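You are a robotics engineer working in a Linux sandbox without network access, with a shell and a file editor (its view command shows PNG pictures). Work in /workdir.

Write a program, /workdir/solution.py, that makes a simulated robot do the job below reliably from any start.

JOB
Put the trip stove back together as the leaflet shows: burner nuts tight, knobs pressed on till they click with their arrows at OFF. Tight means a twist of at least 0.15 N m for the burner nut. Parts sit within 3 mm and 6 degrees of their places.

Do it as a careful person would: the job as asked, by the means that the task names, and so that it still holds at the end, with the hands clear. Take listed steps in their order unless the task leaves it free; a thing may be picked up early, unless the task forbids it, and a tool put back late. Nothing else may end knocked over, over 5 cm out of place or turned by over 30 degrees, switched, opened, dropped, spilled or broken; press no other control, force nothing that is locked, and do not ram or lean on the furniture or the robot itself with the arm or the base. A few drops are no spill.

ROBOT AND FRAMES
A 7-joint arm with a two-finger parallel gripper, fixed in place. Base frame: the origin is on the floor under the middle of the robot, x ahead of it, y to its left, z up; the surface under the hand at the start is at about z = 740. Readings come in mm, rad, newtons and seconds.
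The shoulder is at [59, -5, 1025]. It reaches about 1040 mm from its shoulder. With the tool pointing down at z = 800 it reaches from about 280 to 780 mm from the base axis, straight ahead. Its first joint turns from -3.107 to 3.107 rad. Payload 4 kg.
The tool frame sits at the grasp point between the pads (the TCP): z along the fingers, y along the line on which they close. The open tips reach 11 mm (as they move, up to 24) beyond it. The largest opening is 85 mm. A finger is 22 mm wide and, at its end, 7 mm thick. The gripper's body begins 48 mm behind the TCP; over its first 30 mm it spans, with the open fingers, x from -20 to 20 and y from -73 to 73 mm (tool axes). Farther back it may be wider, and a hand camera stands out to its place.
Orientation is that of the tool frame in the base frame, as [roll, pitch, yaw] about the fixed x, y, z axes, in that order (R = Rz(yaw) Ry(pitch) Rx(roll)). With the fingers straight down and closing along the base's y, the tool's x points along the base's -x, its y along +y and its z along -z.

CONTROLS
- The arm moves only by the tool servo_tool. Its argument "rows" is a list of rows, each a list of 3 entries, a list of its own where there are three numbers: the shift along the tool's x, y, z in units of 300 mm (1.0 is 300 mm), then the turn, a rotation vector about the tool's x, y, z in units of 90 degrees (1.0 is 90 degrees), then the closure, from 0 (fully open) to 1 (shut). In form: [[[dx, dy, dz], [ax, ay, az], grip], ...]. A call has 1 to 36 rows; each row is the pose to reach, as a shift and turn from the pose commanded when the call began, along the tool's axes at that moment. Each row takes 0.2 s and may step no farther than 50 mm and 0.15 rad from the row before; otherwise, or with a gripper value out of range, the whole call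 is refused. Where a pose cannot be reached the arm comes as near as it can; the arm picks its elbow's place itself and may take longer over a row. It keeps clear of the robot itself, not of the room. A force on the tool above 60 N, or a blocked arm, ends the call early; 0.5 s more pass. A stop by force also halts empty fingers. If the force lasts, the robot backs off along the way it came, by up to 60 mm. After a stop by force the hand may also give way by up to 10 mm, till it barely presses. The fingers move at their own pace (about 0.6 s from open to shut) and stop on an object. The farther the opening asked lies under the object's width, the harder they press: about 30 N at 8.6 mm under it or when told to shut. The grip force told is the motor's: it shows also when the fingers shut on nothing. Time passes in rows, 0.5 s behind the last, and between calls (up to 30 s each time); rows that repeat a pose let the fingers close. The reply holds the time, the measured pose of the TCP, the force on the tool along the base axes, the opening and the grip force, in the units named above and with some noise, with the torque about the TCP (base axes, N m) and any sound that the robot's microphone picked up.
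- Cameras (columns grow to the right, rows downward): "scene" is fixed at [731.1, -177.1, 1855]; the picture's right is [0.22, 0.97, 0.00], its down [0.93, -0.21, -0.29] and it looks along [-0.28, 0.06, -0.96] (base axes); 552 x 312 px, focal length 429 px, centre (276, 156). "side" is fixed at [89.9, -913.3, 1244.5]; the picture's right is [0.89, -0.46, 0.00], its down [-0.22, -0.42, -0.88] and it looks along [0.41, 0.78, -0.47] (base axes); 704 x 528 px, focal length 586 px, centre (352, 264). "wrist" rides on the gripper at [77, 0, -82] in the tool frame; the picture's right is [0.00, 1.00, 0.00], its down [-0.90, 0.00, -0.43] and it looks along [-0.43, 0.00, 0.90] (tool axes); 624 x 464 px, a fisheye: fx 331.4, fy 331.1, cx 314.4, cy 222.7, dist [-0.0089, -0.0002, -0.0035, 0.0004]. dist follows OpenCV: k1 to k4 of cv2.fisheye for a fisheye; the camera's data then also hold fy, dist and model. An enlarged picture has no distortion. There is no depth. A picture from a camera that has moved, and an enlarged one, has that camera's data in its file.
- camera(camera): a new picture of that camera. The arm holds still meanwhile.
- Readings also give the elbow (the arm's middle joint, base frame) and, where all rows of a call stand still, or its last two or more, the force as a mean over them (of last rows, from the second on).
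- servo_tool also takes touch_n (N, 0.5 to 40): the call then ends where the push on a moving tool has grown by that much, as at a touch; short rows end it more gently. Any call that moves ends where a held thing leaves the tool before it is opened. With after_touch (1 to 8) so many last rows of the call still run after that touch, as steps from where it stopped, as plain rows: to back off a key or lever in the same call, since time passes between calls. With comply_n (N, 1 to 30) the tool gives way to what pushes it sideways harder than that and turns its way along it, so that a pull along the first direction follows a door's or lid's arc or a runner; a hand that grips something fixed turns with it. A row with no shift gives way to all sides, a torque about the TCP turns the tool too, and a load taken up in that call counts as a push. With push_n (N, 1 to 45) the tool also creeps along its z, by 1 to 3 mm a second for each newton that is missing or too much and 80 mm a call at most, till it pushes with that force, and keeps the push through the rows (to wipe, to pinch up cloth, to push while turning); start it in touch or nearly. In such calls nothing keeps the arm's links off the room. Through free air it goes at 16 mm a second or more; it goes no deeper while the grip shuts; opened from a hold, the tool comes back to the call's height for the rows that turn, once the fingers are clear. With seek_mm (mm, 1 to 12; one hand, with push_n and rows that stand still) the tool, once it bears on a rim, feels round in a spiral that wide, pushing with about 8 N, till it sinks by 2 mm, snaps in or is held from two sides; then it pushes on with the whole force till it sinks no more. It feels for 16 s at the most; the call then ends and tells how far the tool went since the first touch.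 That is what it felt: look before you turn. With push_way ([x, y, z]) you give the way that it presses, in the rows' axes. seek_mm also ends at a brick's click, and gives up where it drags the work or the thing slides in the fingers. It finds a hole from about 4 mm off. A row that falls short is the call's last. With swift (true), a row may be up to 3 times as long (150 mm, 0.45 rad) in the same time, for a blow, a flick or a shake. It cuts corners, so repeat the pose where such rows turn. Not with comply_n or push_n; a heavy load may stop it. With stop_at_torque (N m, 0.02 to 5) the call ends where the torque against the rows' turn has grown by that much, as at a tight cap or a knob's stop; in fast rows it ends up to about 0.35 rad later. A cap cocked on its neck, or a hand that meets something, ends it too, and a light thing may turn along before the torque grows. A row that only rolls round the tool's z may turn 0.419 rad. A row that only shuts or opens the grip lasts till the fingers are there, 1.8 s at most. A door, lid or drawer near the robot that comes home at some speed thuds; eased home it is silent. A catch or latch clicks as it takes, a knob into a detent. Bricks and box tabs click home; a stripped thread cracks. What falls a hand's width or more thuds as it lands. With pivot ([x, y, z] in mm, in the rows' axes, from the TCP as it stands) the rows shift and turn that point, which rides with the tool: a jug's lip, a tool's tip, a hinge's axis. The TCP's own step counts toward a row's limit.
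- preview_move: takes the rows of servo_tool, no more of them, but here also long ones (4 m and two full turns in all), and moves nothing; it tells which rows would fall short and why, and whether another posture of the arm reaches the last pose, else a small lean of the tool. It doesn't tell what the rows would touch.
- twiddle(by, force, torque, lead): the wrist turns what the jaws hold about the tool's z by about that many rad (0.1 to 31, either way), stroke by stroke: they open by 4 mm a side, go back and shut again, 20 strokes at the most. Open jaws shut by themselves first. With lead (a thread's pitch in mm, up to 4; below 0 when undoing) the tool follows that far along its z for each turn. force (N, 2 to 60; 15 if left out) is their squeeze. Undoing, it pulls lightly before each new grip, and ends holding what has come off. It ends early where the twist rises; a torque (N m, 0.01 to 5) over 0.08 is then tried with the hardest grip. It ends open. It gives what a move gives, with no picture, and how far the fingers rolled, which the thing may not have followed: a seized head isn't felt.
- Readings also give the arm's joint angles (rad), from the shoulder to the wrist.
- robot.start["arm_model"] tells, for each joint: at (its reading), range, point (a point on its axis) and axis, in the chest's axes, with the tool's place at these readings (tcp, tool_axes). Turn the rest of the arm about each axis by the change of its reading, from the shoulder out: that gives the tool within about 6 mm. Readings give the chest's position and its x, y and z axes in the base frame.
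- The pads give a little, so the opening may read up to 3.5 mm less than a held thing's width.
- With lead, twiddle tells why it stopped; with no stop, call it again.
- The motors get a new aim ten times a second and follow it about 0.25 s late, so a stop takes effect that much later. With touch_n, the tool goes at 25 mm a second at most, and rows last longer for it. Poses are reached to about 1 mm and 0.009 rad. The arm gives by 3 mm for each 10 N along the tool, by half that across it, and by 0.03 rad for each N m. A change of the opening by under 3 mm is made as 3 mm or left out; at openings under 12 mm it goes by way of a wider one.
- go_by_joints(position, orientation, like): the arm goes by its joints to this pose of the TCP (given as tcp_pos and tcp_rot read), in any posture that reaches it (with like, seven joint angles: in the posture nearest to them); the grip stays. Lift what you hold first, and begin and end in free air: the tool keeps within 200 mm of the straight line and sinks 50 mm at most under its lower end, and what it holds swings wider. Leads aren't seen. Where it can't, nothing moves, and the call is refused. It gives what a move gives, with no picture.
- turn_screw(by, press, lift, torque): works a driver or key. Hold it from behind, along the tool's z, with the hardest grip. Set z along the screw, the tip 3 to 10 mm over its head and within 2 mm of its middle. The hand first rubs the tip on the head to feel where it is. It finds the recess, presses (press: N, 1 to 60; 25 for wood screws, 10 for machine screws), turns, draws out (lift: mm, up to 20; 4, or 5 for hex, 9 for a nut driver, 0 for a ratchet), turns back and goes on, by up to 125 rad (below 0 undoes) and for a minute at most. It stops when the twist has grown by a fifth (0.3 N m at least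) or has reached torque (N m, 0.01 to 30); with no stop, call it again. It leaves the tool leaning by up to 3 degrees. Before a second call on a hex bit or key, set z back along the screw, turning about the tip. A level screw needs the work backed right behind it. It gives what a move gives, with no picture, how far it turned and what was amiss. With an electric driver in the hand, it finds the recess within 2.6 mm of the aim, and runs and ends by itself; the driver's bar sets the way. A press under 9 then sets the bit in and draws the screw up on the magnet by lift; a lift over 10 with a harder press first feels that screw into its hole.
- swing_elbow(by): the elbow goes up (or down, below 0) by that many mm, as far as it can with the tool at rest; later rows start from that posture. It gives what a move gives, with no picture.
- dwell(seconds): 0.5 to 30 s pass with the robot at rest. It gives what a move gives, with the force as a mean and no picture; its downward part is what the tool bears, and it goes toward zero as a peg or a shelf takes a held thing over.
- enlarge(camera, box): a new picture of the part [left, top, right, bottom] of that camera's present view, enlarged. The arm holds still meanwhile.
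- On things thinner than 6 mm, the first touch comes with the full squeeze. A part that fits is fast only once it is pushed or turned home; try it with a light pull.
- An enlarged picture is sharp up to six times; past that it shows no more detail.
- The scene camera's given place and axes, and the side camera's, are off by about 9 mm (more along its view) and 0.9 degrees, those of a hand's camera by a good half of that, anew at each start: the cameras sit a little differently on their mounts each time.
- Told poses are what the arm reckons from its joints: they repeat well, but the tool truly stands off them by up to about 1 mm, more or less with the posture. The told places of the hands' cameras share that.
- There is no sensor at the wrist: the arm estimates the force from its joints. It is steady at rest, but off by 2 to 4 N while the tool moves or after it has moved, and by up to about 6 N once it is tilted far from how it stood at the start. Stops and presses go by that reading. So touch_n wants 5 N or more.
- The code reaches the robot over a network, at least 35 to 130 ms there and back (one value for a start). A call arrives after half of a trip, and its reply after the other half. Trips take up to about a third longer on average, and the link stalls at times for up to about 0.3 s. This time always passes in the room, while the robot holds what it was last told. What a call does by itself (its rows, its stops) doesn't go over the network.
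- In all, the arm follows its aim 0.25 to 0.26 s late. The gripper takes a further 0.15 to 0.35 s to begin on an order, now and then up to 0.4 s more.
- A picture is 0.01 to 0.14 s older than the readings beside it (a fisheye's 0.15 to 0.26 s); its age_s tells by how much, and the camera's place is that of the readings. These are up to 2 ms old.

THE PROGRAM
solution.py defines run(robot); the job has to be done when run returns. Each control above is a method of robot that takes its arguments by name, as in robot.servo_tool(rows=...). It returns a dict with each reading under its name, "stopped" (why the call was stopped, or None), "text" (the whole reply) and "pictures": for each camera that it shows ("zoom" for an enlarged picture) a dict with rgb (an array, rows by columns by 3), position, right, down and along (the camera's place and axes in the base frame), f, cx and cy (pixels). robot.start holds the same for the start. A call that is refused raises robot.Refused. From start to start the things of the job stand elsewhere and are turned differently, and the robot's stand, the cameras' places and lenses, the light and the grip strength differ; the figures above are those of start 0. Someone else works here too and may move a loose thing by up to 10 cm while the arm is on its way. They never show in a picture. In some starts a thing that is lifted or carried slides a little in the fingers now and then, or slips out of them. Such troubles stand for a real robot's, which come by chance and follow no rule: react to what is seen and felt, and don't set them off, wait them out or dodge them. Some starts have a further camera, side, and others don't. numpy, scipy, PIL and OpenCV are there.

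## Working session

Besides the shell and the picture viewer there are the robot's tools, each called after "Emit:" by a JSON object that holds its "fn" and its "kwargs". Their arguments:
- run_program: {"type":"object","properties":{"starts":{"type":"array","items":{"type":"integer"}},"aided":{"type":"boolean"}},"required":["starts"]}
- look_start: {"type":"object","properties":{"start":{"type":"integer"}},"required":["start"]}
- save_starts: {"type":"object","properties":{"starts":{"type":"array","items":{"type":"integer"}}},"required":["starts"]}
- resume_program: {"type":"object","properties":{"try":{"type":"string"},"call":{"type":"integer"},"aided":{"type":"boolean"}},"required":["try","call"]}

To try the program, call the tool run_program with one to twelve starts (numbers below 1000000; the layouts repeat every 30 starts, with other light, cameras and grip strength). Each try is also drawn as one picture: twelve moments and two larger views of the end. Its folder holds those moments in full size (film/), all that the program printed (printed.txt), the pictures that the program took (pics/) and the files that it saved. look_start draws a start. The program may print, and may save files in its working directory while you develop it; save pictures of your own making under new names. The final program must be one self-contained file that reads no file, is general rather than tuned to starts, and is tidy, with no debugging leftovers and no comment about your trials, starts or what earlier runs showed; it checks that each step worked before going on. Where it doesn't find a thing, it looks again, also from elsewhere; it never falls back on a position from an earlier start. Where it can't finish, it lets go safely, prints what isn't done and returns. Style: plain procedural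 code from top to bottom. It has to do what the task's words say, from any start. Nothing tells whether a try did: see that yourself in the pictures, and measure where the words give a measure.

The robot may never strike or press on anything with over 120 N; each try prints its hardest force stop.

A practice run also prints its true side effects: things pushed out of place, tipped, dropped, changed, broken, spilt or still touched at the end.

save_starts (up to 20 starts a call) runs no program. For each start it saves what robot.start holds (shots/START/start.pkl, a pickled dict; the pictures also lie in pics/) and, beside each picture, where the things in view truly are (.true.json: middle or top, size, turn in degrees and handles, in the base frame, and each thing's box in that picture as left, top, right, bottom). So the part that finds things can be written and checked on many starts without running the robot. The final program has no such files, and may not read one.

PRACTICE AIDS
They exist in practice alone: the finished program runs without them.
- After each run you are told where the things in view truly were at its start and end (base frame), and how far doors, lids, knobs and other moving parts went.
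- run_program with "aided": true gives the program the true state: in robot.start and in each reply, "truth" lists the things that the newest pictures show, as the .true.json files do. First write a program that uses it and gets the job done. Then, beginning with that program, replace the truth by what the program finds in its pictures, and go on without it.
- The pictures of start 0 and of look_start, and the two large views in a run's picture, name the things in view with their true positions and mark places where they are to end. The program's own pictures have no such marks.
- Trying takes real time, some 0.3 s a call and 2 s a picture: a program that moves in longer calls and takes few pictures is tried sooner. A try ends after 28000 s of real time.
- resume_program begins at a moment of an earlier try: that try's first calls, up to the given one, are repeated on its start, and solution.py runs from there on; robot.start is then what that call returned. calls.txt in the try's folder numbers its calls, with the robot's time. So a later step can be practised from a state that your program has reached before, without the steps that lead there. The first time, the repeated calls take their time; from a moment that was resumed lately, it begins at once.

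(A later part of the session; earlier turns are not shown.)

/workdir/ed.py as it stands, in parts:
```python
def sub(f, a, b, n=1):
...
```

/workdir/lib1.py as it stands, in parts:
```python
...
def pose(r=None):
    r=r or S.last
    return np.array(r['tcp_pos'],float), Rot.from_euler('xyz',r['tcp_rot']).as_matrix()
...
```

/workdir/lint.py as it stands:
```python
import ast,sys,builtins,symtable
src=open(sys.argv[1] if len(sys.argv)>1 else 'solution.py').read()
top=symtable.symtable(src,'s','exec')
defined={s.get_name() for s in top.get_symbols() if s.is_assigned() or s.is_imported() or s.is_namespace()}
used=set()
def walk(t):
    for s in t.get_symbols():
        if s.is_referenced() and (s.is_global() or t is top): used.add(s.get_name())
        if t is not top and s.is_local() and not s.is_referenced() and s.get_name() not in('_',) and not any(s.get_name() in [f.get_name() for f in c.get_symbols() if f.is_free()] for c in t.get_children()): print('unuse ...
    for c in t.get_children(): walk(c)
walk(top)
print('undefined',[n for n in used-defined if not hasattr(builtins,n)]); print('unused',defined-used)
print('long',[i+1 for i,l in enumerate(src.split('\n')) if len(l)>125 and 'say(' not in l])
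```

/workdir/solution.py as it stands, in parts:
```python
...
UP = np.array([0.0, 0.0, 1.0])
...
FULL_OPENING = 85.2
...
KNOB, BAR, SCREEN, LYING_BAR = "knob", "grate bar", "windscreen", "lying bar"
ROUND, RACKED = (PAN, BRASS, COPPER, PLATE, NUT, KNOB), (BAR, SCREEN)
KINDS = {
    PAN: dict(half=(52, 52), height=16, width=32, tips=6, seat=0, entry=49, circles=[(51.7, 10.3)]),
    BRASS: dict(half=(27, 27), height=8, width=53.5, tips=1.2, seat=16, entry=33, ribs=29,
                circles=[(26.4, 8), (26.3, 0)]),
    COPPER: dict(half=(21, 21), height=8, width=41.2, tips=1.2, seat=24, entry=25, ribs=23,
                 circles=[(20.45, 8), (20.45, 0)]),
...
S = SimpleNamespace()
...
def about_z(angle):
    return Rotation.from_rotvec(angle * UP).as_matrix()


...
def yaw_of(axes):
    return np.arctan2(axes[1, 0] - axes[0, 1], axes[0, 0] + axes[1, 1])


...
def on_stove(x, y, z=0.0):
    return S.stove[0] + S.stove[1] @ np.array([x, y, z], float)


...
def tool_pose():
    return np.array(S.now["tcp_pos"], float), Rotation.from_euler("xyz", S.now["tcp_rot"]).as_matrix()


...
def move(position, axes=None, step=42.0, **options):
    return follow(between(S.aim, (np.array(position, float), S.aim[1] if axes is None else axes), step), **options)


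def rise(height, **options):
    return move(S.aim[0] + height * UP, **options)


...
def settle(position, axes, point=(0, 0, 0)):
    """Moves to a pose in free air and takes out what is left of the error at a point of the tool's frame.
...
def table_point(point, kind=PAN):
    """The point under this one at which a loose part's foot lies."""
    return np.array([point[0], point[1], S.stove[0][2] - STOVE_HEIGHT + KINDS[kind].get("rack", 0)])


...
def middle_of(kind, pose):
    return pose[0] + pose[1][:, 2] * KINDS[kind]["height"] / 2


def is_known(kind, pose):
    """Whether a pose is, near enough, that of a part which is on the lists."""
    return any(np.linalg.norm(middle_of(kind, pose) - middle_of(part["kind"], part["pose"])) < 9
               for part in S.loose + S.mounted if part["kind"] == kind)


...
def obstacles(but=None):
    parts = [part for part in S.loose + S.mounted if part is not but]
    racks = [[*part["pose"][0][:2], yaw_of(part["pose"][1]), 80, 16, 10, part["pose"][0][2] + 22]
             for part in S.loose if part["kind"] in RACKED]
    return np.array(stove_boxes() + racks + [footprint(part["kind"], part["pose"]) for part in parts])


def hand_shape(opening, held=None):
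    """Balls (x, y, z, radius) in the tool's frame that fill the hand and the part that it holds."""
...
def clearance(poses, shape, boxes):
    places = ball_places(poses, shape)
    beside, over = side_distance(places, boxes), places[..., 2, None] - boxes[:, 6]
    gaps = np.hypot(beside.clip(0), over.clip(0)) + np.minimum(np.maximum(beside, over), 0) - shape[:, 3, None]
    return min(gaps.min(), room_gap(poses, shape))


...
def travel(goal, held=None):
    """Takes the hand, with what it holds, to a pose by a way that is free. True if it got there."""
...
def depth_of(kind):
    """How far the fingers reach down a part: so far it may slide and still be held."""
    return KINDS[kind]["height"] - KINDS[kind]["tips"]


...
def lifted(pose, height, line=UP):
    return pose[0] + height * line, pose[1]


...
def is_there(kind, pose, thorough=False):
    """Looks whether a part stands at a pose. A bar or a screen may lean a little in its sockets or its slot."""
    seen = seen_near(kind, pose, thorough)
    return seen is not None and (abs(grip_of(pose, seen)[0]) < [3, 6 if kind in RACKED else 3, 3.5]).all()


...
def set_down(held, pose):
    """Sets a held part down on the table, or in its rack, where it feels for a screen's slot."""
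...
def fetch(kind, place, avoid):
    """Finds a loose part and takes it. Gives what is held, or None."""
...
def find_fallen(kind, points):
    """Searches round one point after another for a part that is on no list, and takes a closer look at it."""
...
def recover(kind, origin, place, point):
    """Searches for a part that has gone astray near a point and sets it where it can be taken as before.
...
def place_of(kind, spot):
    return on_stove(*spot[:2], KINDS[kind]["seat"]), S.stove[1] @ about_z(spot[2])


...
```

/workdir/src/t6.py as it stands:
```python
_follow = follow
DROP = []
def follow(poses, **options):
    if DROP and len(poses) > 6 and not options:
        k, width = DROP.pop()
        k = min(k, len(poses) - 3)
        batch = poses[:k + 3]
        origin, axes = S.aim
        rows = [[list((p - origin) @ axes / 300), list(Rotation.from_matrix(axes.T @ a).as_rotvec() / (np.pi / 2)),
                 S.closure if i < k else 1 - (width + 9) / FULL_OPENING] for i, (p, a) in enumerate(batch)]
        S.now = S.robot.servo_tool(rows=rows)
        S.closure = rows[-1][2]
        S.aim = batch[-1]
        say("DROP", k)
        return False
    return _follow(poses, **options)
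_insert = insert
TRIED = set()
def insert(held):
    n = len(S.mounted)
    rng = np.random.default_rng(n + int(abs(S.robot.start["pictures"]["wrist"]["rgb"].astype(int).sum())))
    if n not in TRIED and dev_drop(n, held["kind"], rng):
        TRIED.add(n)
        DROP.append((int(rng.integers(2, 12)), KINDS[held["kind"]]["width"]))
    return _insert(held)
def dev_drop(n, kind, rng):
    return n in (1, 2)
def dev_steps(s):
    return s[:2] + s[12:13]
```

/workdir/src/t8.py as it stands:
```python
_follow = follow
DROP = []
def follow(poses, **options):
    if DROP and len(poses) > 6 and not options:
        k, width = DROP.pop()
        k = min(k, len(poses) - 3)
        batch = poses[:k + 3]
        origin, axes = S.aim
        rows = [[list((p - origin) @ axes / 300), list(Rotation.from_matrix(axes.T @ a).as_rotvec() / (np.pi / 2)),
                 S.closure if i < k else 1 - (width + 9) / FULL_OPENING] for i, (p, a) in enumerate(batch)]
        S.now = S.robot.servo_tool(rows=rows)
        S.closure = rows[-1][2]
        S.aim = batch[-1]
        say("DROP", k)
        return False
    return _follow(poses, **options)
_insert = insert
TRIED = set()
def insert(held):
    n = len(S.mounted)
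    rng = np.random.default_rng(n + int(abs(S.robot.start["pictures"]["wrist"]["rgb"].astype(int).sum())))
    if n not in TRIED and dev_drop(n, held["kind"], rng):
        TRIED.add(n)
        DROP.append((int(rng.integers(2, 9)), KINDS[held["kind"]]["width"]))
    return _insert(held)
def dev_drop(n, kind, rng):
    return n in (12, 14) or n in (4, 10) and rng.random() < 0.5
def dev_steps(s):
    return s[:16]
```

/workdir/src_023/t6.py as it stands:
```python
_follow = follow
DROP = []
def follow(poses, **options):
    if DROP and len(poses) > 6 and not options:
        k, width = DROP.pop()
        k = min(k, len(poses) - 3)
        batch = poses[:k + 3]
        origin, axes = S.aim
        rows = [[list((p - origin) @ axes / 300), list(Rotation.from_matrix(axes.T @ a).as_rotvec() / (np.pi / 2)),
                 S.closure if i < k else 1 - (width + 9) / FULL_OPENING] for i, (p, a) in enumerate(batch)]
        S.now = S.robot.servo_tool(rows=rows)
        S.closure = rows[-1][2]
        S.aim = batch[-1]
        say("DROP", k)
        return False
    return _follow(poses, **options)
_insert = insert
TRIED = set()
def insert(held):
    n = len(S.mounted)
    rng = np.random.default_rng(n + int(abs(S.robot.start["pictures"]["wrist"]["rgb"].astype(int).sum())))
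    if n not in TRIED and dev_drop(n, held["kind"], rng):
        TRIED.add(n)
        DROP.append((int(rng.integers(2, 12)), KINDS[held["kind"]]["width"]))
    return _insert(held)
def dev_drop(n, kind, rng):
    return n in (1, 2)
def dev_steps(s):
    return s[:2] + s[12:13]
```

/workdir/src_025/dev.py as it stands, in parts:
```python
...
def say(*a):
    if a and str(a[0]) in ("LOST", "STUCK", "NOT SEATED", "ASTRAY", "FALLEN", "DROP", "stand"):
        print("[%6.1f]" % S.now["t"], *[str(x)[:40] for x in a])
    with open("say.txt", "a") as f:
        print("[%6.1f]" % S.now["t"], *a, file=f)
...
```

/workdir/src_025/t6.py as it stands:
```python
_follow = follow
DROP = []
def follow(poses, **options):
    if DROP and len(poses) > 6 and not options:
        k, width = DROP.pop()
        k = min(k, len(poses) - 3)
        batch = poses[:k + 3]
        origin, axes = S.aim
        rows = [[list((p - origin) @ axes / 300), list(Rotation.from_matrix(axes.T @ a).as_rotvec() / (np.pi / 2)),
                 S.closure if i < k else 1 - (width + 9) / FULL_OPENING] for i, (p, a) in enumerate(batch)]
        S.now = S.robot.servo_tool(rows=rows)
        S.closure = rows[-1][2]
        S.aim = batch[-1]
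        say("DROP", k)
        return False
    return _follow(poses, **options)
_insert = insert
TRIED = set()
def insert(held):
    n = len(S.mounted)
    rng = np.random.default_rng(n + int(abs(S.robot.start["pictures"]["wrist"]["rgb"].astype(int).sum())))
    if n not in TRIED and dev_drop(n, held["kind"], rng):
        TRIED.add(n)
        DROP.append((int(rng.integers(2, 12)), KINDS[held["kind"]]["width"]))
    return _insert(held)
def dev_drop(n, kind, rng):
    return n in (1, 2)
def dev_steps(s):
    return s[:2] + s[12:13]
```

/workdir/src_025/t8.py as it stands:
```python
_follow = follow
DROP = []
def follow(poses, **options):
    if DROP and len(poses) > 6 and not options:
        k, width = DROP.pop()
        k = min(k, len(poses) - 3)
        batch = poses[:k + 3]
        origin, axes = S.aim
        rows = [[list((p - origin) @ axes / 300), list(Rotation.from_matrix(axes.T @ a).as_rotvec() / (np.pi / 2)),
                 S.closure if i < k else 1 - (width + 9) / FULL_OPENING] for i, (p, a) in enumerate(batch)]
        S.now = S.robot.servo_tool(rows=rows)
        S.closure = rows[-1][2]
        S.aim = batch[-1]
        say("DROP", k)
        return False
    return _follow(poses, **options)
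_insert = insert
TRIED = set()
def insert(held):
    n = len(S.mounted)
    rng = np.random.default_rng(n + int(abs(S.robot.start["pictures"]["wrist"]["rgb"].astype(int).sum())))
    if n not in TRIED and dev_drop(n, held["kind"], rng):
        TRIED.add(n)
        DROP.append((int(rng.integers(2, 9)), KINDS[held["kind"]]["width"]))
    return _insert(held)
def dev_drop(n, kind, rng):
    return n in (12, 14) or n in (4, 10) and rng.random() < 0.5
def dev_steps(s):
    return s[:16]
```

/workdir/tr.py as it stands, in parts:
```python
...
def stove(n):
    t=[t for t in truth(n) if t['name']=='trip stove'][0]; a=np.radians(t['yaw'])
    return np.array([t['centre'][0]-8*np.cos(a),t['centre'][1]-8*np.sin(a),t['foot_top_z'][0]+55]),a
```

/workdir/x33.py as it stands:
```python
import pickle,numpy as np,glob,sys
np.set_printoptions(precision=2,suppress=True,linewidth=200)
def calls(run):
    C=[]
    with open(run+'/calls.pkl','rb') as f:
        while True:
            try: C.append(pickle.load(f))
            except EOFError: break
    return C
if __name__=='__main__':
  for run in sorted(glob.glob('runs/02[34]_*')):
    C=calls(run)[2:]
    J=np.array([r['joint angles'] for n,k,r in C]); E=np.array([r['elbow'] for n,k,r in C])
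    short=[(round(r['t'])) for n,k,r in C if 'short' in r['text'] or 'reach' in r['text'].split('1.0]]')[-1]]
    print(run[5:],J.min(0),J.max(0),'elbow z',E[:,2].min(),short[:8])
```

```bash
cd /workdir && cat > e40.py <<'EOF'
from ed import sub
# settle gives up when it bears on something
sub('02_', '''        error = position + axes @ point - here[0] - mend @ here[1] @ point
        if not arrived or''', '''        error = position + axes @ point - here[0] - mend @ here[1] @ point
        arrived = arrived and np.linalg.norm(S.now["ft_force"]) < 20
        if not arrived or''')
# grasp: a fallen part is come at from where the hand is free
sub('07_', '''    above = lifted(pick, depth_of(kind) + 8, line)
    S.closure = 1 - opening / FULL_OPENING
    if np.linalg.norm(above[1] - S.aim[1]) > 0.3 or np.hypot(*(above[0] - S.aim[0])[:2]) > 8:
        travel(lifted(above, 22, line))
    if not settle(*above) or kind in ROUND and not fallen and not is_there(kind, taken):
        rise(40)
        return None
''', '''    above = lifted(pick, depth_of(kind) + 8, line)
    if fallen:
        shape, boxes = hand_shape(opening), obstacles(part)
        if clearance([pick], shape, boxes) < -4:
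            say("BLOCKED", kind, clearance([pick], shape, boxes))
            return None
        above = max((lifted(above, more, line) for more in (0, 20, 40, 60)),
                    key=lambda pose: min(12, clearance([pose, lifted(pose, 22, line)], shape, boxes)))
    S.closure = 1 - opening / FULL_OPENING
    near = np.linalg.norm(above[1] - S.aim[1]) < 0.3 and np.hypot(*(above[0] - S.aim[0])[:2]) < 8
    arrived = (near or travel(lifted(above, 22, line))) and settle(*above)
    if not arrived or kind in ROUND and not fallen and not is_there(kind, taken):
        rise(40)
        return None
''')
sub('07_', '''        move(*lifted(S.aim, depth_of(kind) + 30, line))
        return None''', '''        move(*lifted(above, 22, line))
        return None''')
# the stove is solid
sub('05b', '''    return np.where(seen > 1, np.nansum(depths, 0) / np.maximum(seen, 1), -4).reshape(counts), points.reshape(*counts, 3)
''', '''    volume = np.where(seen > 1, np.nansum(depths, 0) / np.maximum(seen, 1), -4)
    return np.where(inside_stove(points), -12, volume).reshape(counts), points.reshape(*counts, 3)
''')
sub('05b', '''def find_fallen_round(''', '''def inside_stove(points):
    x, y, z = np.moveaxis((points - S.stove[0]) @ S.stove[1], -1, 0)
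    return (abs(x) < 202) & (abs(y) < 117) & (z < -6)


def find_fallen_round(''')
sub('05b', '''    return dict(kind=kind, pose=pose, score=score) if score > 0.55 and not is_known(kind, pose) else None
''', '''    real = score > 0.55 and not is_known(kind, pose) and not inside_stove(pose[0])
    return dict(kind=kind, pose=pose, score=score) if real else None


def unrolled(pose):
    """The pose of a lying bar, turned about its rail till fingers can come at it from above."""
    along = pose[1][:, 0]
    across = np.cross(UP, along) / np.hypot(*along[:2])
    axes = np.column_stack([along, across, np.cross(along, across)])
    return middle_of(LYING_BAR, pose) - axes[:, 2] * KINDS[LYING_BAR]["height"] / 2, axes
''')
sub('09_', '''            part["pose"] = table_point(position), about_z(yaw_of(axes))
        if flat and kind in ROUND''', '''            part["pose"] = table_point(position), about_z(yaw_of(axes))
        elif part["kind"] == LYING_BAR:
            part["pose"] = unrolled(part["pose"])
        if flat and kind in ROUND''')
sub('09_', '''        part = find_fallen(kind, [point, (point + origin[0]) / 2, origin[0], on_stove(0, 0)])
        if part is None:
            return None
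''', '''        part = len(avoid) < 3 and find_fallen(kind, [point, (point + origin[0]) / 2, origin[0], on_stove(0, 0)])
        if not part:
            return None
''')
sub('09_', '''        if held is None:
            avoid.append(yaw_of(plan[2][1]))
        elif part["kind"] in RACKED:
            return held
        else:
            set_down(held, plan[3])
        point = tool_pose()[0]
''', '''        if held is None:
            avoid.append(yaw_of(plan[2][1]))
            point = position
        elif part["kind"] in RACKED:
            return held
        else:
            set_down(held, plan[3])
            point = tool_pose()[0]
''')
sub('09_', '''    for _ in range(12):
        held = held or fetch(kind, place_of(kind, spot), avoid)
''', '''    for _ in range(12):
        if held is None and kind in S.lost and not any(part["kind"] == kind for part in S.loose):
            held = recover(kind, *S.lost.pop(kind), place_of(kind, spot))
        held = held or fetch(kind, place_of(kind, spot), avoid)
''')
sub('09_', '''        held, avoid = recover(kind, held["origin"], place, point), []
''', '''        S.lost[kind] = held["origin"], point
        held, avoid = recover(kind, *S.lost[kind], place), []
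''')
sub('09_', 'def recover(kind, origin, place, point):', 'def recover(kind, origin, point, place):')
sub('04_', 'S.fix, S.stove, S.loose, S.mounted, S.held = np.zeros(6), None, [], [], None', 'S.fix, S.stove, S.loose, S.mounted, S.lost, S.held = np.zeros(6), None, [], [], {}, None')
sub('01_', '''# camera's correction, the stove's pose, the loose parts in sight and the parts that are mounted.''',
 '''# camera's correction, the stove's pose, the loose parts in sight, the parts that are mounted, and
# where a part of a kind last went astray.''')
sub('01_', '''# meets its post, stem or socket; circles: radius and height of its rim, foot and hole; rack: its
# foot over the table.''', '''# meets its post, stem or socket; circles: radius and height of its rim, foot and hole; ribs: how
# many there are on its top; rack: its foot over the table; rounding: the radius of its upper edge.''')
EOF
python3 e40.py && cat src/0*.py src/dev.py src/t8.py > solution.py && python3 lint.py | tail -3
cat > x41.py <<'EOF'
import glob,numpy as np
from x33 import calls
for run in sorted(glob.glob('runs/023_*')):
    C=calls(run)
    F=[(round(np.linalg.norm(r['ft_force'])),round(r['t']),len(k['rows'])) for n,k,r in C if n=='servo_tool' and len(k)==1 and np.linalg.norm(r['ft_force'])>11]
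    print(run[5:],F[:14])
EOF
python3 x41.py
```

```text
undefined []
unused {'outline_of', 'run', 'time', 'DEVLOG'}
long [59, 422, 763, 794, 796, 827, 999, 1034, 1051, 1123, 1276, 1464, 1597]
023_start1000 []
023_start1001 []
023_start1002 []
023_start1003 []
023_start1004 []
023_start1005 []
023_start1006 []
023_start1007 []
023_start1008 []
023_start1009 []
023_start1010 []
023_start1011 []
```

```bash
cd /workdir && tail -8 src/t6.py
```

```text
    if n not in TRIED and dev_drop(n, held["kind"], rng):
        TRIED.add(n)
        DROP.append((int(rng.integers(2, 12)), KINDS[held["kind"]]["width"]))
    return _insert(held)
def dev_drop(n, kind, rng):
    return n in (1, 2)
def dev_steps(s):
    return s[:2] + s[12:13]
```

```bash
cd /workdir && head -n -4 src/t8.py > src/t9.py && cat >> src/t9.py <<'EOF'
def dev_drop(n, kind, rng):
    return n in (0, 2)
def dev_steps(s):
    return s[12:16]
EOF
sed -i 's/"FALLEN", "DROP", "stand")/"FALLEN", "DROP", "BLOCKED")/' src/dev.py
cat src/0*.py src/dev.py src/t9.py > solution.py && python3 lint.py | tail -3 && tail -12 solution.py
```

```text
undefined []
unused {'DEVLOG', 'time', 'run', 'outline_of'}
long [59, 422, 763, 794, 796, 827, 999, 1034, 1051, 1123, 1276, 1464, 1597]
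TRIED = set()
def insert(held):
    n = len(S.mounted)
    rng = np.random.default_rng(n + int(abs(S.robot.start["pictures"]["wrist"]["rgb"].astype(int).sum())))
    if n not in TRIED and dev_drop(n, held["kind"], rng):
        TRIED.add(n)
        DROP.append((int(rng.integers(2, 9)), KINDS[held["kind"]]["width"]))
    return _insert(held)
def dev_drop(n, kind, rng):
    return n in (0, 2)
def dev_steps(s):
    return s[12:16]
```

Emit:
{"fn": "run_program", "kwargs": {"starts": [1,5,10,13,16,27,29,2,7,19], "aided": true}}

```text
start 1: the program ran to its end; ended at 497 s after 270 calls; force stops 0; side effects: none; picture: runs/026_start1/film.png
truly, at the start (base frame, mm): trip stove middle [502.0, -15.0, 792.0], turned -93.0 degrees; drip pan middle [327.0, 287.0, 748.0], turned -95.0 degrees; brass flame ring middle [311.0, 435.0, 744.0], turned 24.0 degrees; copper simmer ring middle [492.0, 436.0, 744.0], turned 48.0 degrees; copper simmer ring middle [386.0, 434.0, 744.0], turned 91.0 degrees; black burner plate middle [287.0, -155.0, 744.0], turned -139.0 degrees; brass flame ring middle [683.0, 276.0, 744.0], turned 133.0 degrees; black burner plate middle [280.0, -23.0, 744.0], turned 61.0 degrees; drip pan middle [468.0, 319.0, 748.0], turned -87.0 degrees; iron grate bar middle [360.0, -282.0, 779.0], turned -90.0 degrees; iron grate bar middle [360.0, -324.0, 779.0], turned -90.0 degrees; green windscreen middle [521.0, -350.0, 802.0], turned -90.0 degrees; green windscreen middle [475.0, -350.0, 802.0], turned -90.0 degrees; iron grate bar middle [360.0, -366.0, 779.0], turned -90.0 degrees; iron grate bar middle [360.0, -408.0, 779.0], turned -90.0 degrees; green windscreen middle [601.0, -350.0, 802.0], turned -90.0 degrees
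truly, at the end (base frame, mm): trip stove middle [502.0, -15.0, 792.0], turned -93.0 degrees; drip pan middle [327.0, 287.0, 748.0], turned -95.0 degrees; brass flame ring middle [311.0, 435.0, 744.0], turned 24.0 degrees; copper simmer ring middle [492.0, 436.0, 744.0], turned 48.0 degrees; copper simmer ring middle [386.0, 434.0, 744.0], turned 91.0 degrees; black burner plate middle [287.0, -155.0, 744.0], turned -139.0 degrees; brass flame ring middle [683.0, 276.0, 744.0], turned 133.0 degrees; black burner plate middle [280.0, -23.0, 744.0], turned 61.0 degrees; drip pan middle [468.0, 319.0, 748.0], turned -87.0 degrees; iron grate bar middle [520.0, 42.0, 826.0], turned -93.0 degrees; iron grate bar middle [514.0, -57.0, 826.0], turned -93.0 degrees; green windscreen middle [521.0, -350.0, 802.0], turned -90.0 degrees; green windscreen middle [475.0, -350.0, 802.0], turned -90.0 degrees; iron grate bar middle [543.0, 322.0, 781.0], turned 86.0 degrees; iron grate bar middle [509.0, -147.0, 826.0], turned -93.0 degrees; green windscreen middle [601.0, -350.0, 802.0], turned -90.0 degrees
[  76.8] DROP 3
[  78.9] LOST grate bar None
[ 166.6] DROP 5
[ 168.7] LOST grate bar None
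[ 210.5] FALLEN lying bar [ 220.29 -109.69  -49.85] tilt 51 score 0.79 False 
Stopped: no loose grate bar was found.
Not mounted: grate bar

start 5: the program ran to its end; ended at 417 s after 235 calls; force stops 0; side effects: none; picture: runs/026_start5/film.png
truly, at the start (base frame, mm): trip stove middle [464.0, -154.0, 792.0], turned -91.0 degrees; drip pan middle [265.0, 156.0, 748.0], turned -95.0 degrees; brass flame ring middle [277.0, 377.0, 744.0], turned 121.0 degrees; copper simmer ring middle [497.0, 253.0, 744.0], turned -166.0 degrees; copper simmer ring middle [602.0, 257.0, 744.0], turned 61.0 degrees; black burner plate middle [278.0, -326.0, 744.0], turned 85.0 degrees; brass flame ring middle [421.0, 288.0, 744.0], turned 78.0 degrees; black burner plate middle [243.0, -156.0, 744.0], turned 96.0 degrees; drip pan middle [392.0, 162.0, 748.0], turned 92.0 degrees; iron grate bar middle [310.0, -432.0, 779.0], turned -90.0 degrees; iron grate bar middle [310.0, -474.0, 779.0], turned -90.0 degrees; green windscreen middle [471.0, -500.0, 802.0], turned -90.0 degrees; green windscreen middle [425.0, -500.0, 802.0], turned -90.0 degrees; iron grate bar middle [310.0, -516.0, 779.0], turned -90.0 degrees; iron grate bar middle [310.0, -558.0, 779.0], turned -90.0 degrees; green windscreen middle [551.0, -500.0, 802.0], turned -90.0 degrees
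truly, at the end (base frame, mm): trip stove middle [464.0, -154.0, 792.0], turned -91.0 degrees; drip pan middle [265.0, 156.0, 748.0], turned -95.0 degrees; brass flame ring middle [277.0, 377.0, 744.0], turned 121.0 degrees; copper simmer ring middle [497.0, 253.0, 744.0], turned -166.0 degrees; copper simmer ring middle [602.0, 257.0, 744.0], turned 61.0 degrees; black burner plate middle [278.0, -326.0, 744.0], turned 85.0 degrees; brass flame ring middle [421.0, 288.0, 744.0], turned 78.0 degrees; black burner plate middle [243.0, -156.0, 744.0], turned 96.0 degrees; drip pan middle [392.0, 162.0, 748.0], turned 92.0 degrees; iron grate bar middle [479.0, -96.0, 826.0], turned -91.0 degrees; iron grate bar middle [479.0, -197.0, 826.0], turned -91.0 degrees; green windscreen middle [471.0, -500.0, 802.0], turned -90.0 degrees; green windscreen middle [431.0, -500.0, 802.0], turned -90.0 degrees; iron grate bar middle [469.0, 185.0, 779.0], turned 88.0 degrees; iron grate bar middle [477.0, -286.0, 826.0], turned -91.0 degrees; green windscreen middle [551.0, -500.0, 802.0], turned -90.0 degrees
[  74.7] DROP 3
[  76.7] LOST grate bar None
[ 158.8] DROP 6
[ 160.8] LOST grate bar None
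[ 203.9] FALLEN lying bar [ 239.46 -126.05  -46.85] tilt 92 score 0.61 False 
Stopped: no loose grate bar was found.
Not mounted: grate bar

start 10: the program ran to its end; ended at 608 s after 349 calls; force stops 0; side effects: none; picture: runs/026_start10/film.png
truly, at the start (base frame, mm): trip stove middle [354.0, 446.0, 792.0], turned -44.0 degrees; drip pan middle [1.0, 508.0, 748.0], turned -43.0 degrees; brass flame ring middle [-136.0, 658.0, 744.0], turned 97.0 degrees; copper simmer ring middle [32.0, 689.0, 744.0], turned -138.0 degrees; copper simmer ring middle [237.0, 740.0, 744.0], turned 27.0 degrees; black burner plate middle [219.0, 282.0, 744.0], turned -155.0 degrees; brass flame ring middle [-27.0, 643.0, 744.0], turned -45.0 degrees; black burner plate middle [287.0, 209.0, 744.0], turned -5.0 degrees; drip pan middle [99.0, 624.0, 748.0], turned -42.0 degrees; iron grate bar middle [454.0, 126.0, 779.0], turned -45.0 degrees; iron grate bar middle [484.0, 96.0, 779.0], turned -45.0 degrees; green windscreen middle [616.0, 192.0, 802.0], turned -45.0 degrees; green windscreen middle [583.0, 159.0, 802.0], turned -45.0 degrees; iron grate bar middle [513.0, 67.0, 779.0], turned -45.0 degrees; iron grate bar middle [543.0, 37.0, 779.0], turned -45.0 degrees; green windscreen middle [672.0, 248.0, 802.0], turned -45.0 degrees
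truly, at the end (base frame, mm): trip stove middle [354.0, 446.0, 792.0], turned -44.0 degrees; drip pan middle [1.0, 508.0, 748.0], turned -43.0 degrees; brass flame ring middle [-136.0, 658.0, 744.0], turned 97.0 degrees; copper simmer ring middle [32.0, 689.0, 744.0], turned -138.0 degrees; copper simmer ring middle [237.0, 740.0, 744.0], turned 27.0 degrees; black burner plate middle [219.0, 282.0, 744.0], turned -155.0 degrees; brass flame ring middle [-27.0, 643.0, 744.0], turned -45.0 degrees; black burner plate middle [287.0, 209.0, 744.0], turned -5.0 degrees; drip pan middle [99.0, 625.0, 748.0], turned -42.0 degrees; iron grate bar middle [49.0, 653.0, 756.0], turned 143.0 degrees; iron grate bar middle [322.0, 496.0, 826.0], turned -44.0 degrees; green windscreen middle [616.0, 192.0, 802.0], turned -45.0 degrees; green windscreen middle [583.0, 159.0, 802.0], turned -45.0 degrees; iron grate bar middle [394.0, 427.0, 826.0], turned -44.0 degrees; iron grate bar middle [459.0, 365.0, 826.0], turned -44.0 degrees; green windscreen middle [672.0, 248.0, 802.0], turned -45.0 degrees
[  71.0] DROP 2
[  72.9] LOST grate bar None
[ 100.6] FALLEN lying bar [ 259.42 -136.97  -52.8 ] tilt 10 score 0.75 True 
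[ 148.9] FALLEN lying bar [-349.5   -55.13  -43.6 ] tilt 2 score 0.76 False 
[ 189.5] FALLEN lying bar [-329.99   21.18  -41.59] tilt 11 score 0.81 False 
[ 227.6] FALLEN lying bar [-328.77  -19.27  -44.39] tilt 2 score 0.76 False 
[ 268.3] FALLEN lying bar [-330.43  -59.44  -44.79] tilt 2 score 0.79 False 
[ 268.3] BLOCKED lying bar -4.888618157266137
[ 298.7] FALLEN lying bar [-329.84  -59.53  -44.82] tilt 2 score 0.75 False 
[ 298.7] BLOCKED lying bar -4.9279167492576335
[ 319.3] FALLEN lying bar [-330.4   -59.42  -44.62] tilt 2 score 0.78 False 
[ 319.3] BLOCKED lying bar -4.743079359231388
[ 389.9] DROP 4
[ 391.8] LOST grate bar None
Stopped: no loose grate bar was found.
Not mounted: grate bar

start 13: the program ran to its end; ended at 533 s after 336 calls; force stops 0; side effects: none; picture: runs/026_start13/film.png
truly, at the start (base frame, mm): trip stove middle [436.0, 32.0, 792.0], turned -92.0 degrees; drip pan middle [248.0, 363.0, 748.0], turned 45.0 degrees; brass flame ring middle [241.0, 489.0, 744.0], turned -161.0 degrees; copper simmer ring middle [468.0, 504.0, 744.0], turned -174.0 degrees; copper simmer ring middle [601.0, 473.0, 744.0], turned -67.0 degrees; black burner plate middle [239.0, 44.0, 744.0], turned -106.0 degrees; brass flame ring middle [339.0, 597.0, 744.0], turned -134.0 degrees; black burner plate middle [245.0, -85.0, 744.0], turned -36.0 degrees; drip pan middle [434.0, 401.0, 748.0], turned 178.0 degrees; iron grate bar middle [310.0, -232.0, 779.0], turned -90.0 degrees; iron grate bar middle [310.0, -274.0, 779.0], turned -90.0 degrees; green windscreen middle [471.0, -300.0, 802.0], turned -90.0 degrees; green windscreen middle [425.0, -300.0, 802.0], turned -90.0 degrees; iron grate bar middle [310.0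, -316.0, 779.0], turned -90.0 degrees; iron grate bar middle [310.0, -358.0, 779.0], turned -90.0 degrees; green windscreen middle [551.0, -300.0, 802.0], turned -90.0 degrees
truly, at the end (base frame, mm): trip stove middle [436.0, 32.0, 792.0], turned -92.0 degrees; drip pan middle [248.0, 363.0, 748.0], turned 45.0 degrees; brass flame ring middle [241.0, 489.0, 744.0], turned -161.0 degrees; copper simmer ring middle [468.0, 504.0, 744.0], turned -174.0 degrees; copper simmer ring middle [601.0, 473.0, 744.0], turned -67.0 degrees; black burner plate middle [239.0, 44.0, 744.0], turned -106.0 degrees; brass flame ring middle [339.0, 597.0, 744.0], turned -134.0 degrees; black burner plate middle [245.0, -85.0, 744.0], turned -36.0 degrees; drip pan middle [434.0, 401.0, 748.0], turned 178.0 degrees; iron grate bar middle [348.0, -192.0, 766.0], turned -93.0 degrees; iron grate bar middle [453.0, 89.0, 826.0], turned -92.0 degrees; green windscreen middle [471.0, -300.0, 802.0], turned -90.0 degrees; green windscreen middle [431.0, -300.0, 802.0], turned -90.0 degrees; iron grate bar middle [449.0, -11.0, 826.0], turned -92.0 degrees; iron grate bar middle [333.0, -248.0, 762.0], turned -176.0 degrees; green windscreen middle [551.0, -300.0, 802.0], turned -90.0 degrees
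[  76.5] DROP 5
[  78.6] LOST grate bar None
[ 212.7] DROP 6
[ 214.8] LOST grate bar None
Stopped: a grate bar could not be mounted.
Not mounted: grate bar, grate bar

start 16: the program ran to its end; ended at 606 s after 368 calls; force stops 0; side effects: none; picture: runs/026_start16/film.png
truly, at the start (base frame, mm): trip stove middle [507.0, -164.0, 792.0], turned -87.0 degrees; drip pan middle [325.0, 186.0, 748.0], turned -79.0 degrees; brass flame ring middle [599.0, 293.0, 744.0], turned 175.0 degrees; copper simmer ring middle [386.0, 294.0, 744.0], turned 161.0 degrees; copper simmer ring middle [630.0, 163.0, 744.0], turned -4.0 degrees; black burner plate middle [309.0, -263.0, 744.0], turned 71.0 degrees; brass flame ring middle [778.0, 72.0, 744.0], turned -138.0 degrees; black burner plate middle [306.0, -116.0, 744.0], turned 60.0 degrees; drip pan middle [473.0, 158.0, 748.0], turned -100.0 degrees; iron grate bar middle [360.0, -432.0, 779.0], turned -90.0 degrees; iron grate bar middle [360.0, -474.0, 779.0], turned -90.0 degrees; green windscreen middle [521.0, -500.0, 802.0], turned -90.0 degrees; green windscreen middle [475.0, -500.0, 802.0], turned -90.0 degrees; iron grate bar middle [360.0, -516.0, 779.0], turned -90.0 degrees; iron grate bar middle [360.0, -558.0, 779.0], turned -90.0 degrees; green windscreen middle [601.0, -500.0, 802.0], turned -90.0 degrees
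truly, at the end (base frame, mm): trip stove middle [507.0, -164.0, 792.0], turned -87.0 degrees; drip pan middle [325.0, 186.0, 748.0], turned -79.0 degrees; brass flame ring middle [599.0, 293.0, 744.0], turned 175.0 degrees; copper simmer ring middle [385.0, 303.0, 744.0], turned 161.0 degrees; copper simmer ring middle [630.0, 163.0, 744.0], turned -4.0 degrees; black burner plate middle [309.0, -263.0, 744.0], turned 71.0 degrees; brass flame ring middle [778.0, 72.0, 744.0], turned -138.0 degrees; black burner plate middle [306.0, -116.0, 744.0], turned 60.0 degrees; drip pan middle [473.0, 156.0, 748.0], turned -100.0 degrees; iron grate bar middle [469.0, 197.0, 753.0], turned -87.0 degrees; iron grate bar middle [519.0, -105.0, 826.0], turned -87.0 degrees; green windscreen middle [521.0, -500.0, 802.0], turned -90.0 degrees; green windscreen middle [481.0, -500.0, 802.0], turned -90.0 degrees; iron grate bar middle [523.0, -205.0, 826.0], turned -87.0 degrees; iron grate bar middle [463.0, 255.0, 749.0], turned 93.0 degrees; green windscreen middle [601.0, -500.0, 802.0], turned -90.0 degrees
[  72.8] DROP 6
[  74.7] LOST grate bar None
[ 106.0] FALLEN lying bar [ 258.7  -139.32  -37.17] tilt 12 score 0.85 False 
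[ 248.3] DROP 5
[ 250.2] LOST grate bar None
[ 280.8] FALLEN lying bar [ 334.32 -141.03  -47.21] tilt 2 score 0.64 False 
[ 325.5] FALLEN lying bar [-332.98  -19.17  -40.38] tilt 16 score 0.68 False 
Stopped: a grate bar could not be mounted.
Not mounted: grate bar, grate bar

start 27: the program ran to its end; ended at 671 s after 407 calls; force stops 0; side effects: none; picture: runs/026_start27/film.png
truly, at the start (base frame, mm): trip stove middle [505.0, -11.0, 792.0], turned -89.0 degrees; drip pan middle [326.0, 299.0, 748.0], turned -97.0 degrees; brass flame ring middle [304.0, 494.0, 744.0], turned 68.0 degrees; copper simmer ring middle [567.0, 489.0, 744.0], turned -98.0 degrees; copper simmer ring middle [639.0, 293.0, 744.0], turned 13.0 degrees; black burner plate middle [312.0, -148.0, 744.0], turned 10.0 degrees; brass flame ring middle [400.0, 480.0, 744.0], turned 62.0 degrees; black burner plate middle [291.0, 29.0, 744.0], turned -98.0 degrees; drip pan middle [462.0, 292.0, 748.0], turned 8.0 degrees; iron grate bar middle [360.0, -282.0, 779.0], turned -90.0 degrees; iron grate bar middle [360.0, -324.0, 779.0], turned -90.0 degrees; green windscreen middle [521.0, -350.0, 802.0], turned -90.0 degrees; green windscreen middle [475.0, -350.0, 802.0], turned -90.0 degrees; iron grate bar middle [360.0, -366.0, 779.0], turned -90.0 degrees; iron grate bar middle [360.0, -408.0, 779.0], turned -90.0 degrees; green windscreen middle [601.0, -350.0, 802.0], turned -90.0 degrees
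truly, at the end (base frame, mm): trip stove middle [505.0, -11.0, 792.0], turned -89.0 degrees; drip pan middle [326.0, 299.0, 748.0], turned -97.0 degrees; brass flame ring middle [304.0, 494.0, 744.0], turned 68.0 degrees; copper simmer ring middle [567.0, 489.0, 744.0], turned -98.0 degrees; copper simmer ring middle [639.0, 293.0, 744.0], turned 13.0 degrees; black burner plate middle [312.0, -148.0, 744.0], turned 10.0 degrees; brass flame ring middle [400.0, 480.0, 744.0], turned 62.0 degrees; black burner plate middle [291.0, 29.0, 744.0], turned -98.0 degrees; drip pan middle [462.0, 292.0, 748.0], turned 8.0 degrees; iron grate bar middle [409.0, -211.0, 749.0], turned -60.0 degrees; iron grate bar middle [519.0, 48.0, 826.0], turned -89.0 degrees; green windscreen middle [521.0, -350.0, 802.0], turned -90.0 degrees; green windscreen middle [481.0, -350.0, 802.0], turned -90.0 degrees; iron grate bar middle [520.0, -52.0, 826.0], turned -89.0 degrees; iron grate bar middle [479.0, 352.0, 756.0], turned -98.0 degrees; green windscreen middle [601.0, -350.0, 802.0], turned -90.0 degrees
[  77.9] DROP 7
[  80.0] LOST grate bar None
[ 110.7] FALLEN lying bar [ 228.55 -114.    -49.26] tilt 4 score 0.84 False 
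[ 110.7] BLOCKED lying bar -5.822905106117888
[ 131.2] FALLEN lying bar [ 228.33 -114.19  -49.1 ] tilt 4 score 0.83 False 
[ 131.2] BLOCKED lying bar -5.503114612447142
[ 152.0] FALLEN lying bar [ 228.47 -114.01  -49.17] tilt 4 score 0.80 False 
[ 152.0] BLOCKED lying bar -5.649721639101177
[ 223.2] DROP 5
[ 225.3] LOST grate bar None
[ 278.7] FALLEN lying bar [ 350.09 -175.97  -36.61] tilt 6 score 0.80 False 
[ 328.6] FALLEN lying bar [ 228.18 -113.93  -49.12] tilt 4 score 0.84 False 
[ 328.6] BLOCKED lying bar -5.750365816617482
[ 360.8] FALLEN lying bar [ 228.02 -113.59  -49.48] tilt 4 score 0.81 False 
[ 360.8] BLOCKED lying bar -6.147756481771836
[ 401.4] FALLEN lying bar [ 228.21 -113.82  -49.32] tilt 4 score 0.84 False 
[ 401.4] BLOCKED lying bar -5.912362597572406
[ 441.9] FALLEN lying bar [ 318.06 -188.16  -46.66] tilt 1 score 0.74 False 
Stopped: a grate bar could not be mounted.
Not mounted: grate bar, grate bar

start 29: the program ran to its end; ended at 604 s after 342 calls; force stops 0; side effects: none; picture: runs/026_start29/film.png
truly, at the start (base frame, mm): trip stove middle [447.0, -114.0, 792.0], turned -91.0 degrees; drip pan middle [258.0, 250.0, 748.0], turned 1.0 degrees; brass flame ring middle [451.0, 445.0, 744.0], turned -164.0 degrees; copper simmer ring middle [664.0, 353.0, 744.0], turned -19.0 degrees; copper simmer ring middle [610.0, 270.0, 744.0], turned -4.0 degrees; black burner plate middle [255.0, -56.0, 744.0], turned -105.0 degrees; brass flame ring middle [300.0, 365.0, 744.0], turned 99.0 degrees; black burner plate middle [259.0, -235.0, 744.0], turned -76.0 degrees; drip pan middle [396.0, 225.0, 748.0], turned -174.0 degrees; iron grate bar middle [310.0, -382.0, 779.0], turned -90.0 degrees; iron grate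 bar middle [310.0, -424.0, 779.0], turned -90.0 degrees; green windscreen middle [471.0, -450.0, 802.0], turned -90.0 degrees; green windscreen middle [425.0, -450.0, 802.0], turned -90.0 degrees; iron grate bar middle [310.0, -466.0, 779.0], turned -90.0 degrees; iron grate bar middle [310.0, -508.0, 779.0], turned -90.0 degrees; green windscreen middle [551.0, -450.0, 802.0], turned -90.0 degrees
truly, at the end (base frame, mm): trip stove middle [447.0, -113.0, 792.0], turned -91.0 degrees; drip pan middle [258.0, 250.0, 748.0], turned 1.0 degrees; brass flame ring middle [451.0, 445.0, 744.0], turned -164.0 degrees; copper simmer ring middle [664.0, 353.0, 744.0], turned -19.0 degrees; copper simmer ring middle [610.0, 270.0, 744.0], turned -4.0 degrees; black burner plate middle [255.0, -56.0, 744.0], turned -105.0 degrees; brass flame ring middle [300.0, 365.0, 744.0], turned 99.0 degrees; black burner plate middle [259.0, -235.0, 744.0], turned -76.0 degrees; drip pan middle [396.0, 225.0, 748.0], turned -174.0 degrees; iron grate bar middle [321.0, -342.0, 766.0], turned -101.0 degrees; iron grate bar middle [463.0, -56.0, 826.0], turned -91.0 degrees; green windscreen middle [471.0, -450.0, 802.0], turned -90.0 degrees; green windscreen middle [425.0, -450.0, 802.0], turned -90.0 degrees; iron grate bar middle [461.0, -156.0, 826.0], turned -91.0 degrees; iron grate bar middle [460.0, -246.0, 826.0], turned -91.0 degrees; green windscreen middle [551.0, -450.0, 802.0], turned -90.0 degrees
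[  74.8] DROP 5
[  76.9] LOST grate bar None
[ 130.0] FALLEN lying bar [ 215.97 -121.99  -17.7 ] tilt 37 score 0.84 False 
[ 195.9] FALLEN lying bar [ 216.06 -121.67  -17.75] tilt 36 score 0.85 False 
[ 251.4] FALLEN lying bar [ 216.02 -122.05  -17.81] tilt 37 score 0.84 False 
[ 355.9] DROP 4
[ 357.9] LOST grate bar None
[ 437.1] FALLEN lying bar [ 216.09 -121.62  -17.67] tilt 37 score 0.82 False 
[ 483.8] FALLEN lying bar [ 215.97 -121.64  -17.96] tilt 36 score 0.83 False 
[ 528.9] FALLEN lying bar [ 215.92 -121.66  -17.55] tilt 36 score 0.83 False 
Stopped: no loose grate bar was found.
Not mounted: grate bar

start 2: the program ran to its end; ended at 861 s after 395 calls; force stops 0; side effects: none; picture: runs/026_start2/film.png
truly, at the start (base frame, mm): trip stove middle [444.0, 349.0, 792.0], turned -44.0 degrees; drip pan middle [99.0, 458.0, 748.0], turned -47.0 degrees; brass flame ring middle [48.0, 571.0, 744.0], turned -107.0 degrees; copper simmer ring middle [154.0, 761.0, 744.0], turned 148.0 degrees; copper simmer ring middle [432.0, 722.0, 744.0], turned 157.0 degrees; black burner plate middle [298.0, 202.0, 744.0], turned 28.0 degrees; brass flame ring middle [28.0, 681.0, 744.0], turned 0.0 degrees; black burner plate middle [438.0, 76.0, 744.0], turned 138.0 degrees; drip pan middle [200.0, 540.0, 748.0], turned -37.0 degrees; iron grate bar middle [525.0, 55.0, 779.0], turned -45.0 degrees; iron grate bar middle [554.0, 26.0, 779.0], turned -45.0 degrees; green windscreen middle [687.0, 121.0, 802.0], turned -45.0 degrees; green windscreen middle [654.0, 89.0, 802.0], turned -45.0 degrees; iron grate bar middle [584.0, -4.0, 779.0], turned -45.0 degrees; iron grate bar middle [614.0, -34.0, 779.0], turned -45.0 degrees; green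 windscreen middle [743.0, 178.0, 802.0], turned -45.0 degrees
truly, at the end (base frame, mm): trip stove middle [444.0, 349.0, 792.0], turned -44.0 degrees; drip pan middle [99.0, 458.0, 748.0], turned -47.0 degrees; brass flame ring middle [48.0, 571.0, 744.0], turned -107.0 degrees; copper simmer ring middle [154.0, 761.0, 744.0], turned 148.0 degrees; copper simmer ring middle [432.0, 722.0, 744.0], turned 157.0 degrees; black burner plate middle [298.0, 202.0, 744.0], turned 28.0 degrees; brass flame ring middle [28.0, 681.0, 744.0], turned 0.0 degrees; black burner plate middle [438.0, 76.0, 744.0], turned 137.0 degrees; drip pan middle [204.0, 537.0, 748.0], turned -35.0 degrees; iron grate bar middle [168.0, 581.0, 751.0], turned 137.0 degrees; iron grate bar middle [412.0, 400.0, 826.0], turned -44.0 degrees; green windscreen middle [687.0, 121.0, 802.0], turned -45.0 degrees; green windscreen middle [654.0, 89.0, 802.0], turned -45.0 degrees; iron grate bar middle [485.0, 331.0, 826.0], turned -44.0 degrees; iron grate bar middle [550.0, 268.0, 826.0], turned -44.0 degrees; green windscreen middle [743.0, 178.0, 802.0], turned -45.0 degrees
[  75.2] DROP 8
[  77.2] LOST grate bar None
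[ 110.0] FALLEN lying bar [ 125.82 -182.98  -26.24] tilt 23 score 0.75 False 
[ 261.3] DROP 4
[ 263.3] LOST grate bar None
Stopped: a grate bar could not be mounted.
Not mounted: grate bar

start 7: the program ran to its end; ended at 230 s after 151 calls; force stops 0; side effects: none; picture: runs/026_start7/film.png
truly, at the start (base frame, mm): trip stove middle [492.0, -18.0, 792.0], turned -89.0 degrees; drip pan middle [356.0, 280.0, 748.0], turned -83.0 degrees; brass flame ring middle [384.0, 543.0, 744.0], turned 87.0 degrees; copper simmer ring middle [325.0, 439.0, 744.0], turned -138.0 degrees; copper simmer ring middle [503.0, 451.0, 744.0], turned 74.0 degrees; black burner plate middle [297.0, -12.0, 744.0], turned -32.0 degrees; brass flame ring middle [628.0, 472.0, 744.0], turned -58.0 degrees; black burner plate middle [309.0, -167.0, 744.0], turned 74.0 degrees; drip pan middle [485.0, 337.0, 748.0], turned -1.0 degrees; iron grate bar middle [360.0, -282.0, 779.0], turned -90.0 degrees; iron grate bar middle [360.0, -324.0, 779.0], turned -90.0 degrees; green windscreen middle [521.0, -350.0, 802.0], turned -90.0 degrees; green windscreen middle [475.0, -350.0, 802.0], turned -90.0 degrees; iron grate bar middle [360.0, -366.0, 779.0], turned -90.0 degrees; iron grate bar middle [360.0, -408.0, 779.0], turned -90.0 degrees; green windscreen middle [601.0, -350.0, 802.0], turned -90.0 degrees
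truly, at the end (base frame, mm): trip stove middle [492.0, -18.0, 792.0], turned -89.0 degrees; drip pan middle [356.0, 280.0, 748.0], turned -83.0 degrees; brass flame ring middle [384.0, 543.0, 744.0], turned 87.0 degrees; copper simmer ring middle [325.0, 439.0, 744.0], turned -138.0 degrees; copper simmer ring middle [503.0, 451.0, 744.0], turned 74.0 degrees; black burner plate middle [297.0, -12.0, 744.0], turned -32.0 degrees; brass flame ring middle [628.0, 472.0, 744.0], turned -58.0 degrees; black burner plate middle [309.0, -167.0, 744.0], turned 74.0 degrees; drip pan middle [485.0, 337.0, 748.0], turned -1.0 degrees; iron grate bar middle [507.0, 40.0, 826.0], turned -89.0 degrees; iron grate bar middle [508.0, -60.0, 826.0], turned -89.0 degrees; green windscreen middle [521.0, -350.0, 802.0], turned -90.0 degrees; green windscreen middle [475.0, -350.0, 802.0], turned -90.0 degrees; iron grate bar middle [509.0, -150.0, 826.0], turned -89.0 degrees; iron grate bar middle [505.0, 130.0, 826.0], turned -89.0 degrees; green windscreen middle [601.0, -350.0, 802.0], turned -90.0 degrees
[  72.7] DROP 2
[  74.7] LOST grate bar None
[ 157.8] DROP 4
[ 159.8] LOST grate bar None
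The stove is put together.

start 19: the program ran to its end; ended at 642 s after 337 calls; force stops 0; side effects: none; picture: runs/026_start19/film.png
truly, at the start (base frame, mm): trip stove middle [506.0, -4.0, 792.0], turned -85.0 degrees; drip pan middle [314.0, 341.0, 748.0], turned -87.0 degrees; brass flame ring middle [345.0, 509.0, 744.0], turned -46.0 degrees; copper simmer ring middle [552.0, 438.0, 744.0], turned -18.0 degrees; copper simmer ring middle [555.0, 510.0, 744.0], turned 88.0 degrees; black burner plate middle [313.0, 76.0, 744.0], turned -87.0 degrees; brass flame ring middle [665.0, 461.0, 744.0], turned 129.0 degrees; black burner plate middle [298.0, -63.0, 744.0], turned -62.0 degrees; drip pan middle [459.0, 312.0, 748.0], turned 4.0 degrees; iron grate bar middle [360.0, -282.0, 779.0], turned -90.0 degrees; iron grate bar middle [360.0, -324.0, 779.0], turned -90.0 degrees; green windscreen middle [521.0, -350.0, 802.0], turned -90.0 degrees; green windscreen middle [475.0, -350.0, 802.0], turned -90.0 degrees; iron grate bar middle [360.0, -366.0, 779.0], turned -90.0 degrees; iron grate bar middle [360.0, -408.0, 779.0], turned -90.0 degrees; green windscreen middle [601.0, -350.0, 802.0], turned -90.0 degrees
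truly, at the end (base frame, mm): trip stove middle [506.0, -4.0, 792.0], turned -85.0 degrees; drip pan middle [314.0, 341.0, 748.0], turned -87.0 degrees; brass flame ring middle [345.0, 509.0, 744.0], turned -46.0 degrees; copper simmer ring middle [552.0, 438.0, 744.0], turned -18.0 degrees; copper simmer ring middle [555.0, 510.0, 744.0], turned 88.0 degrees; black burner plate middle [313.0, 76.0, 744.0], turned -87.0 degrees; brass flame ring middle [665.0, 461.0, 744.0], turned 129.0 degrees; black burner plate middle [298.0, -63.0, 744.0], turned -62.0 degrees; drip pan middle [459.0, 311.0, 748.0], turned 3.0 degrees; iron grate bar middle [410.0, 352.0, 754.0], turned -80.0 degrees; iron grate bar middle [515.0, 55.0, 826.0], turned -84.0 degrees; green windscreen middle [521.0, -350.0, 802.0], turned -90.0 degrees; green windscreen middle [481.0, -350.0, 802.0], turned -90.0 degrees; iron grate bar middle [525.0, -44.0, 826.0], turned -85.0 degrees; iron grate bar middle [443.0, 382.0, 756.0], turned 152.0 degrees; green windscreen middle [601.0, -350.0, 802.0], turned -90.0 degrees
[  74.9] DROP 7
[  77.0] LOST grate bar None
[ 168.1] NOT SEATED grate bar
[ 224.0] DROP 6
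[ 226.1] LOST grate bar None
[ 259.7] FALLEN lying bar [ 214.67 -133.53  -49.9 ] tilt 3 score 0.75 False 
[ 303.3] FALLEN lying bar [-329.79   19.52  -41.1 ] tilt 9 score 0.77 False 
[ 365.7] FALLEN lying bar [ 299.   -147.5   -46.69] tilt 2 score 0.67 False 
Stopped: no loose grate bar was found.
Not mounted: grate bar, grate bar
```

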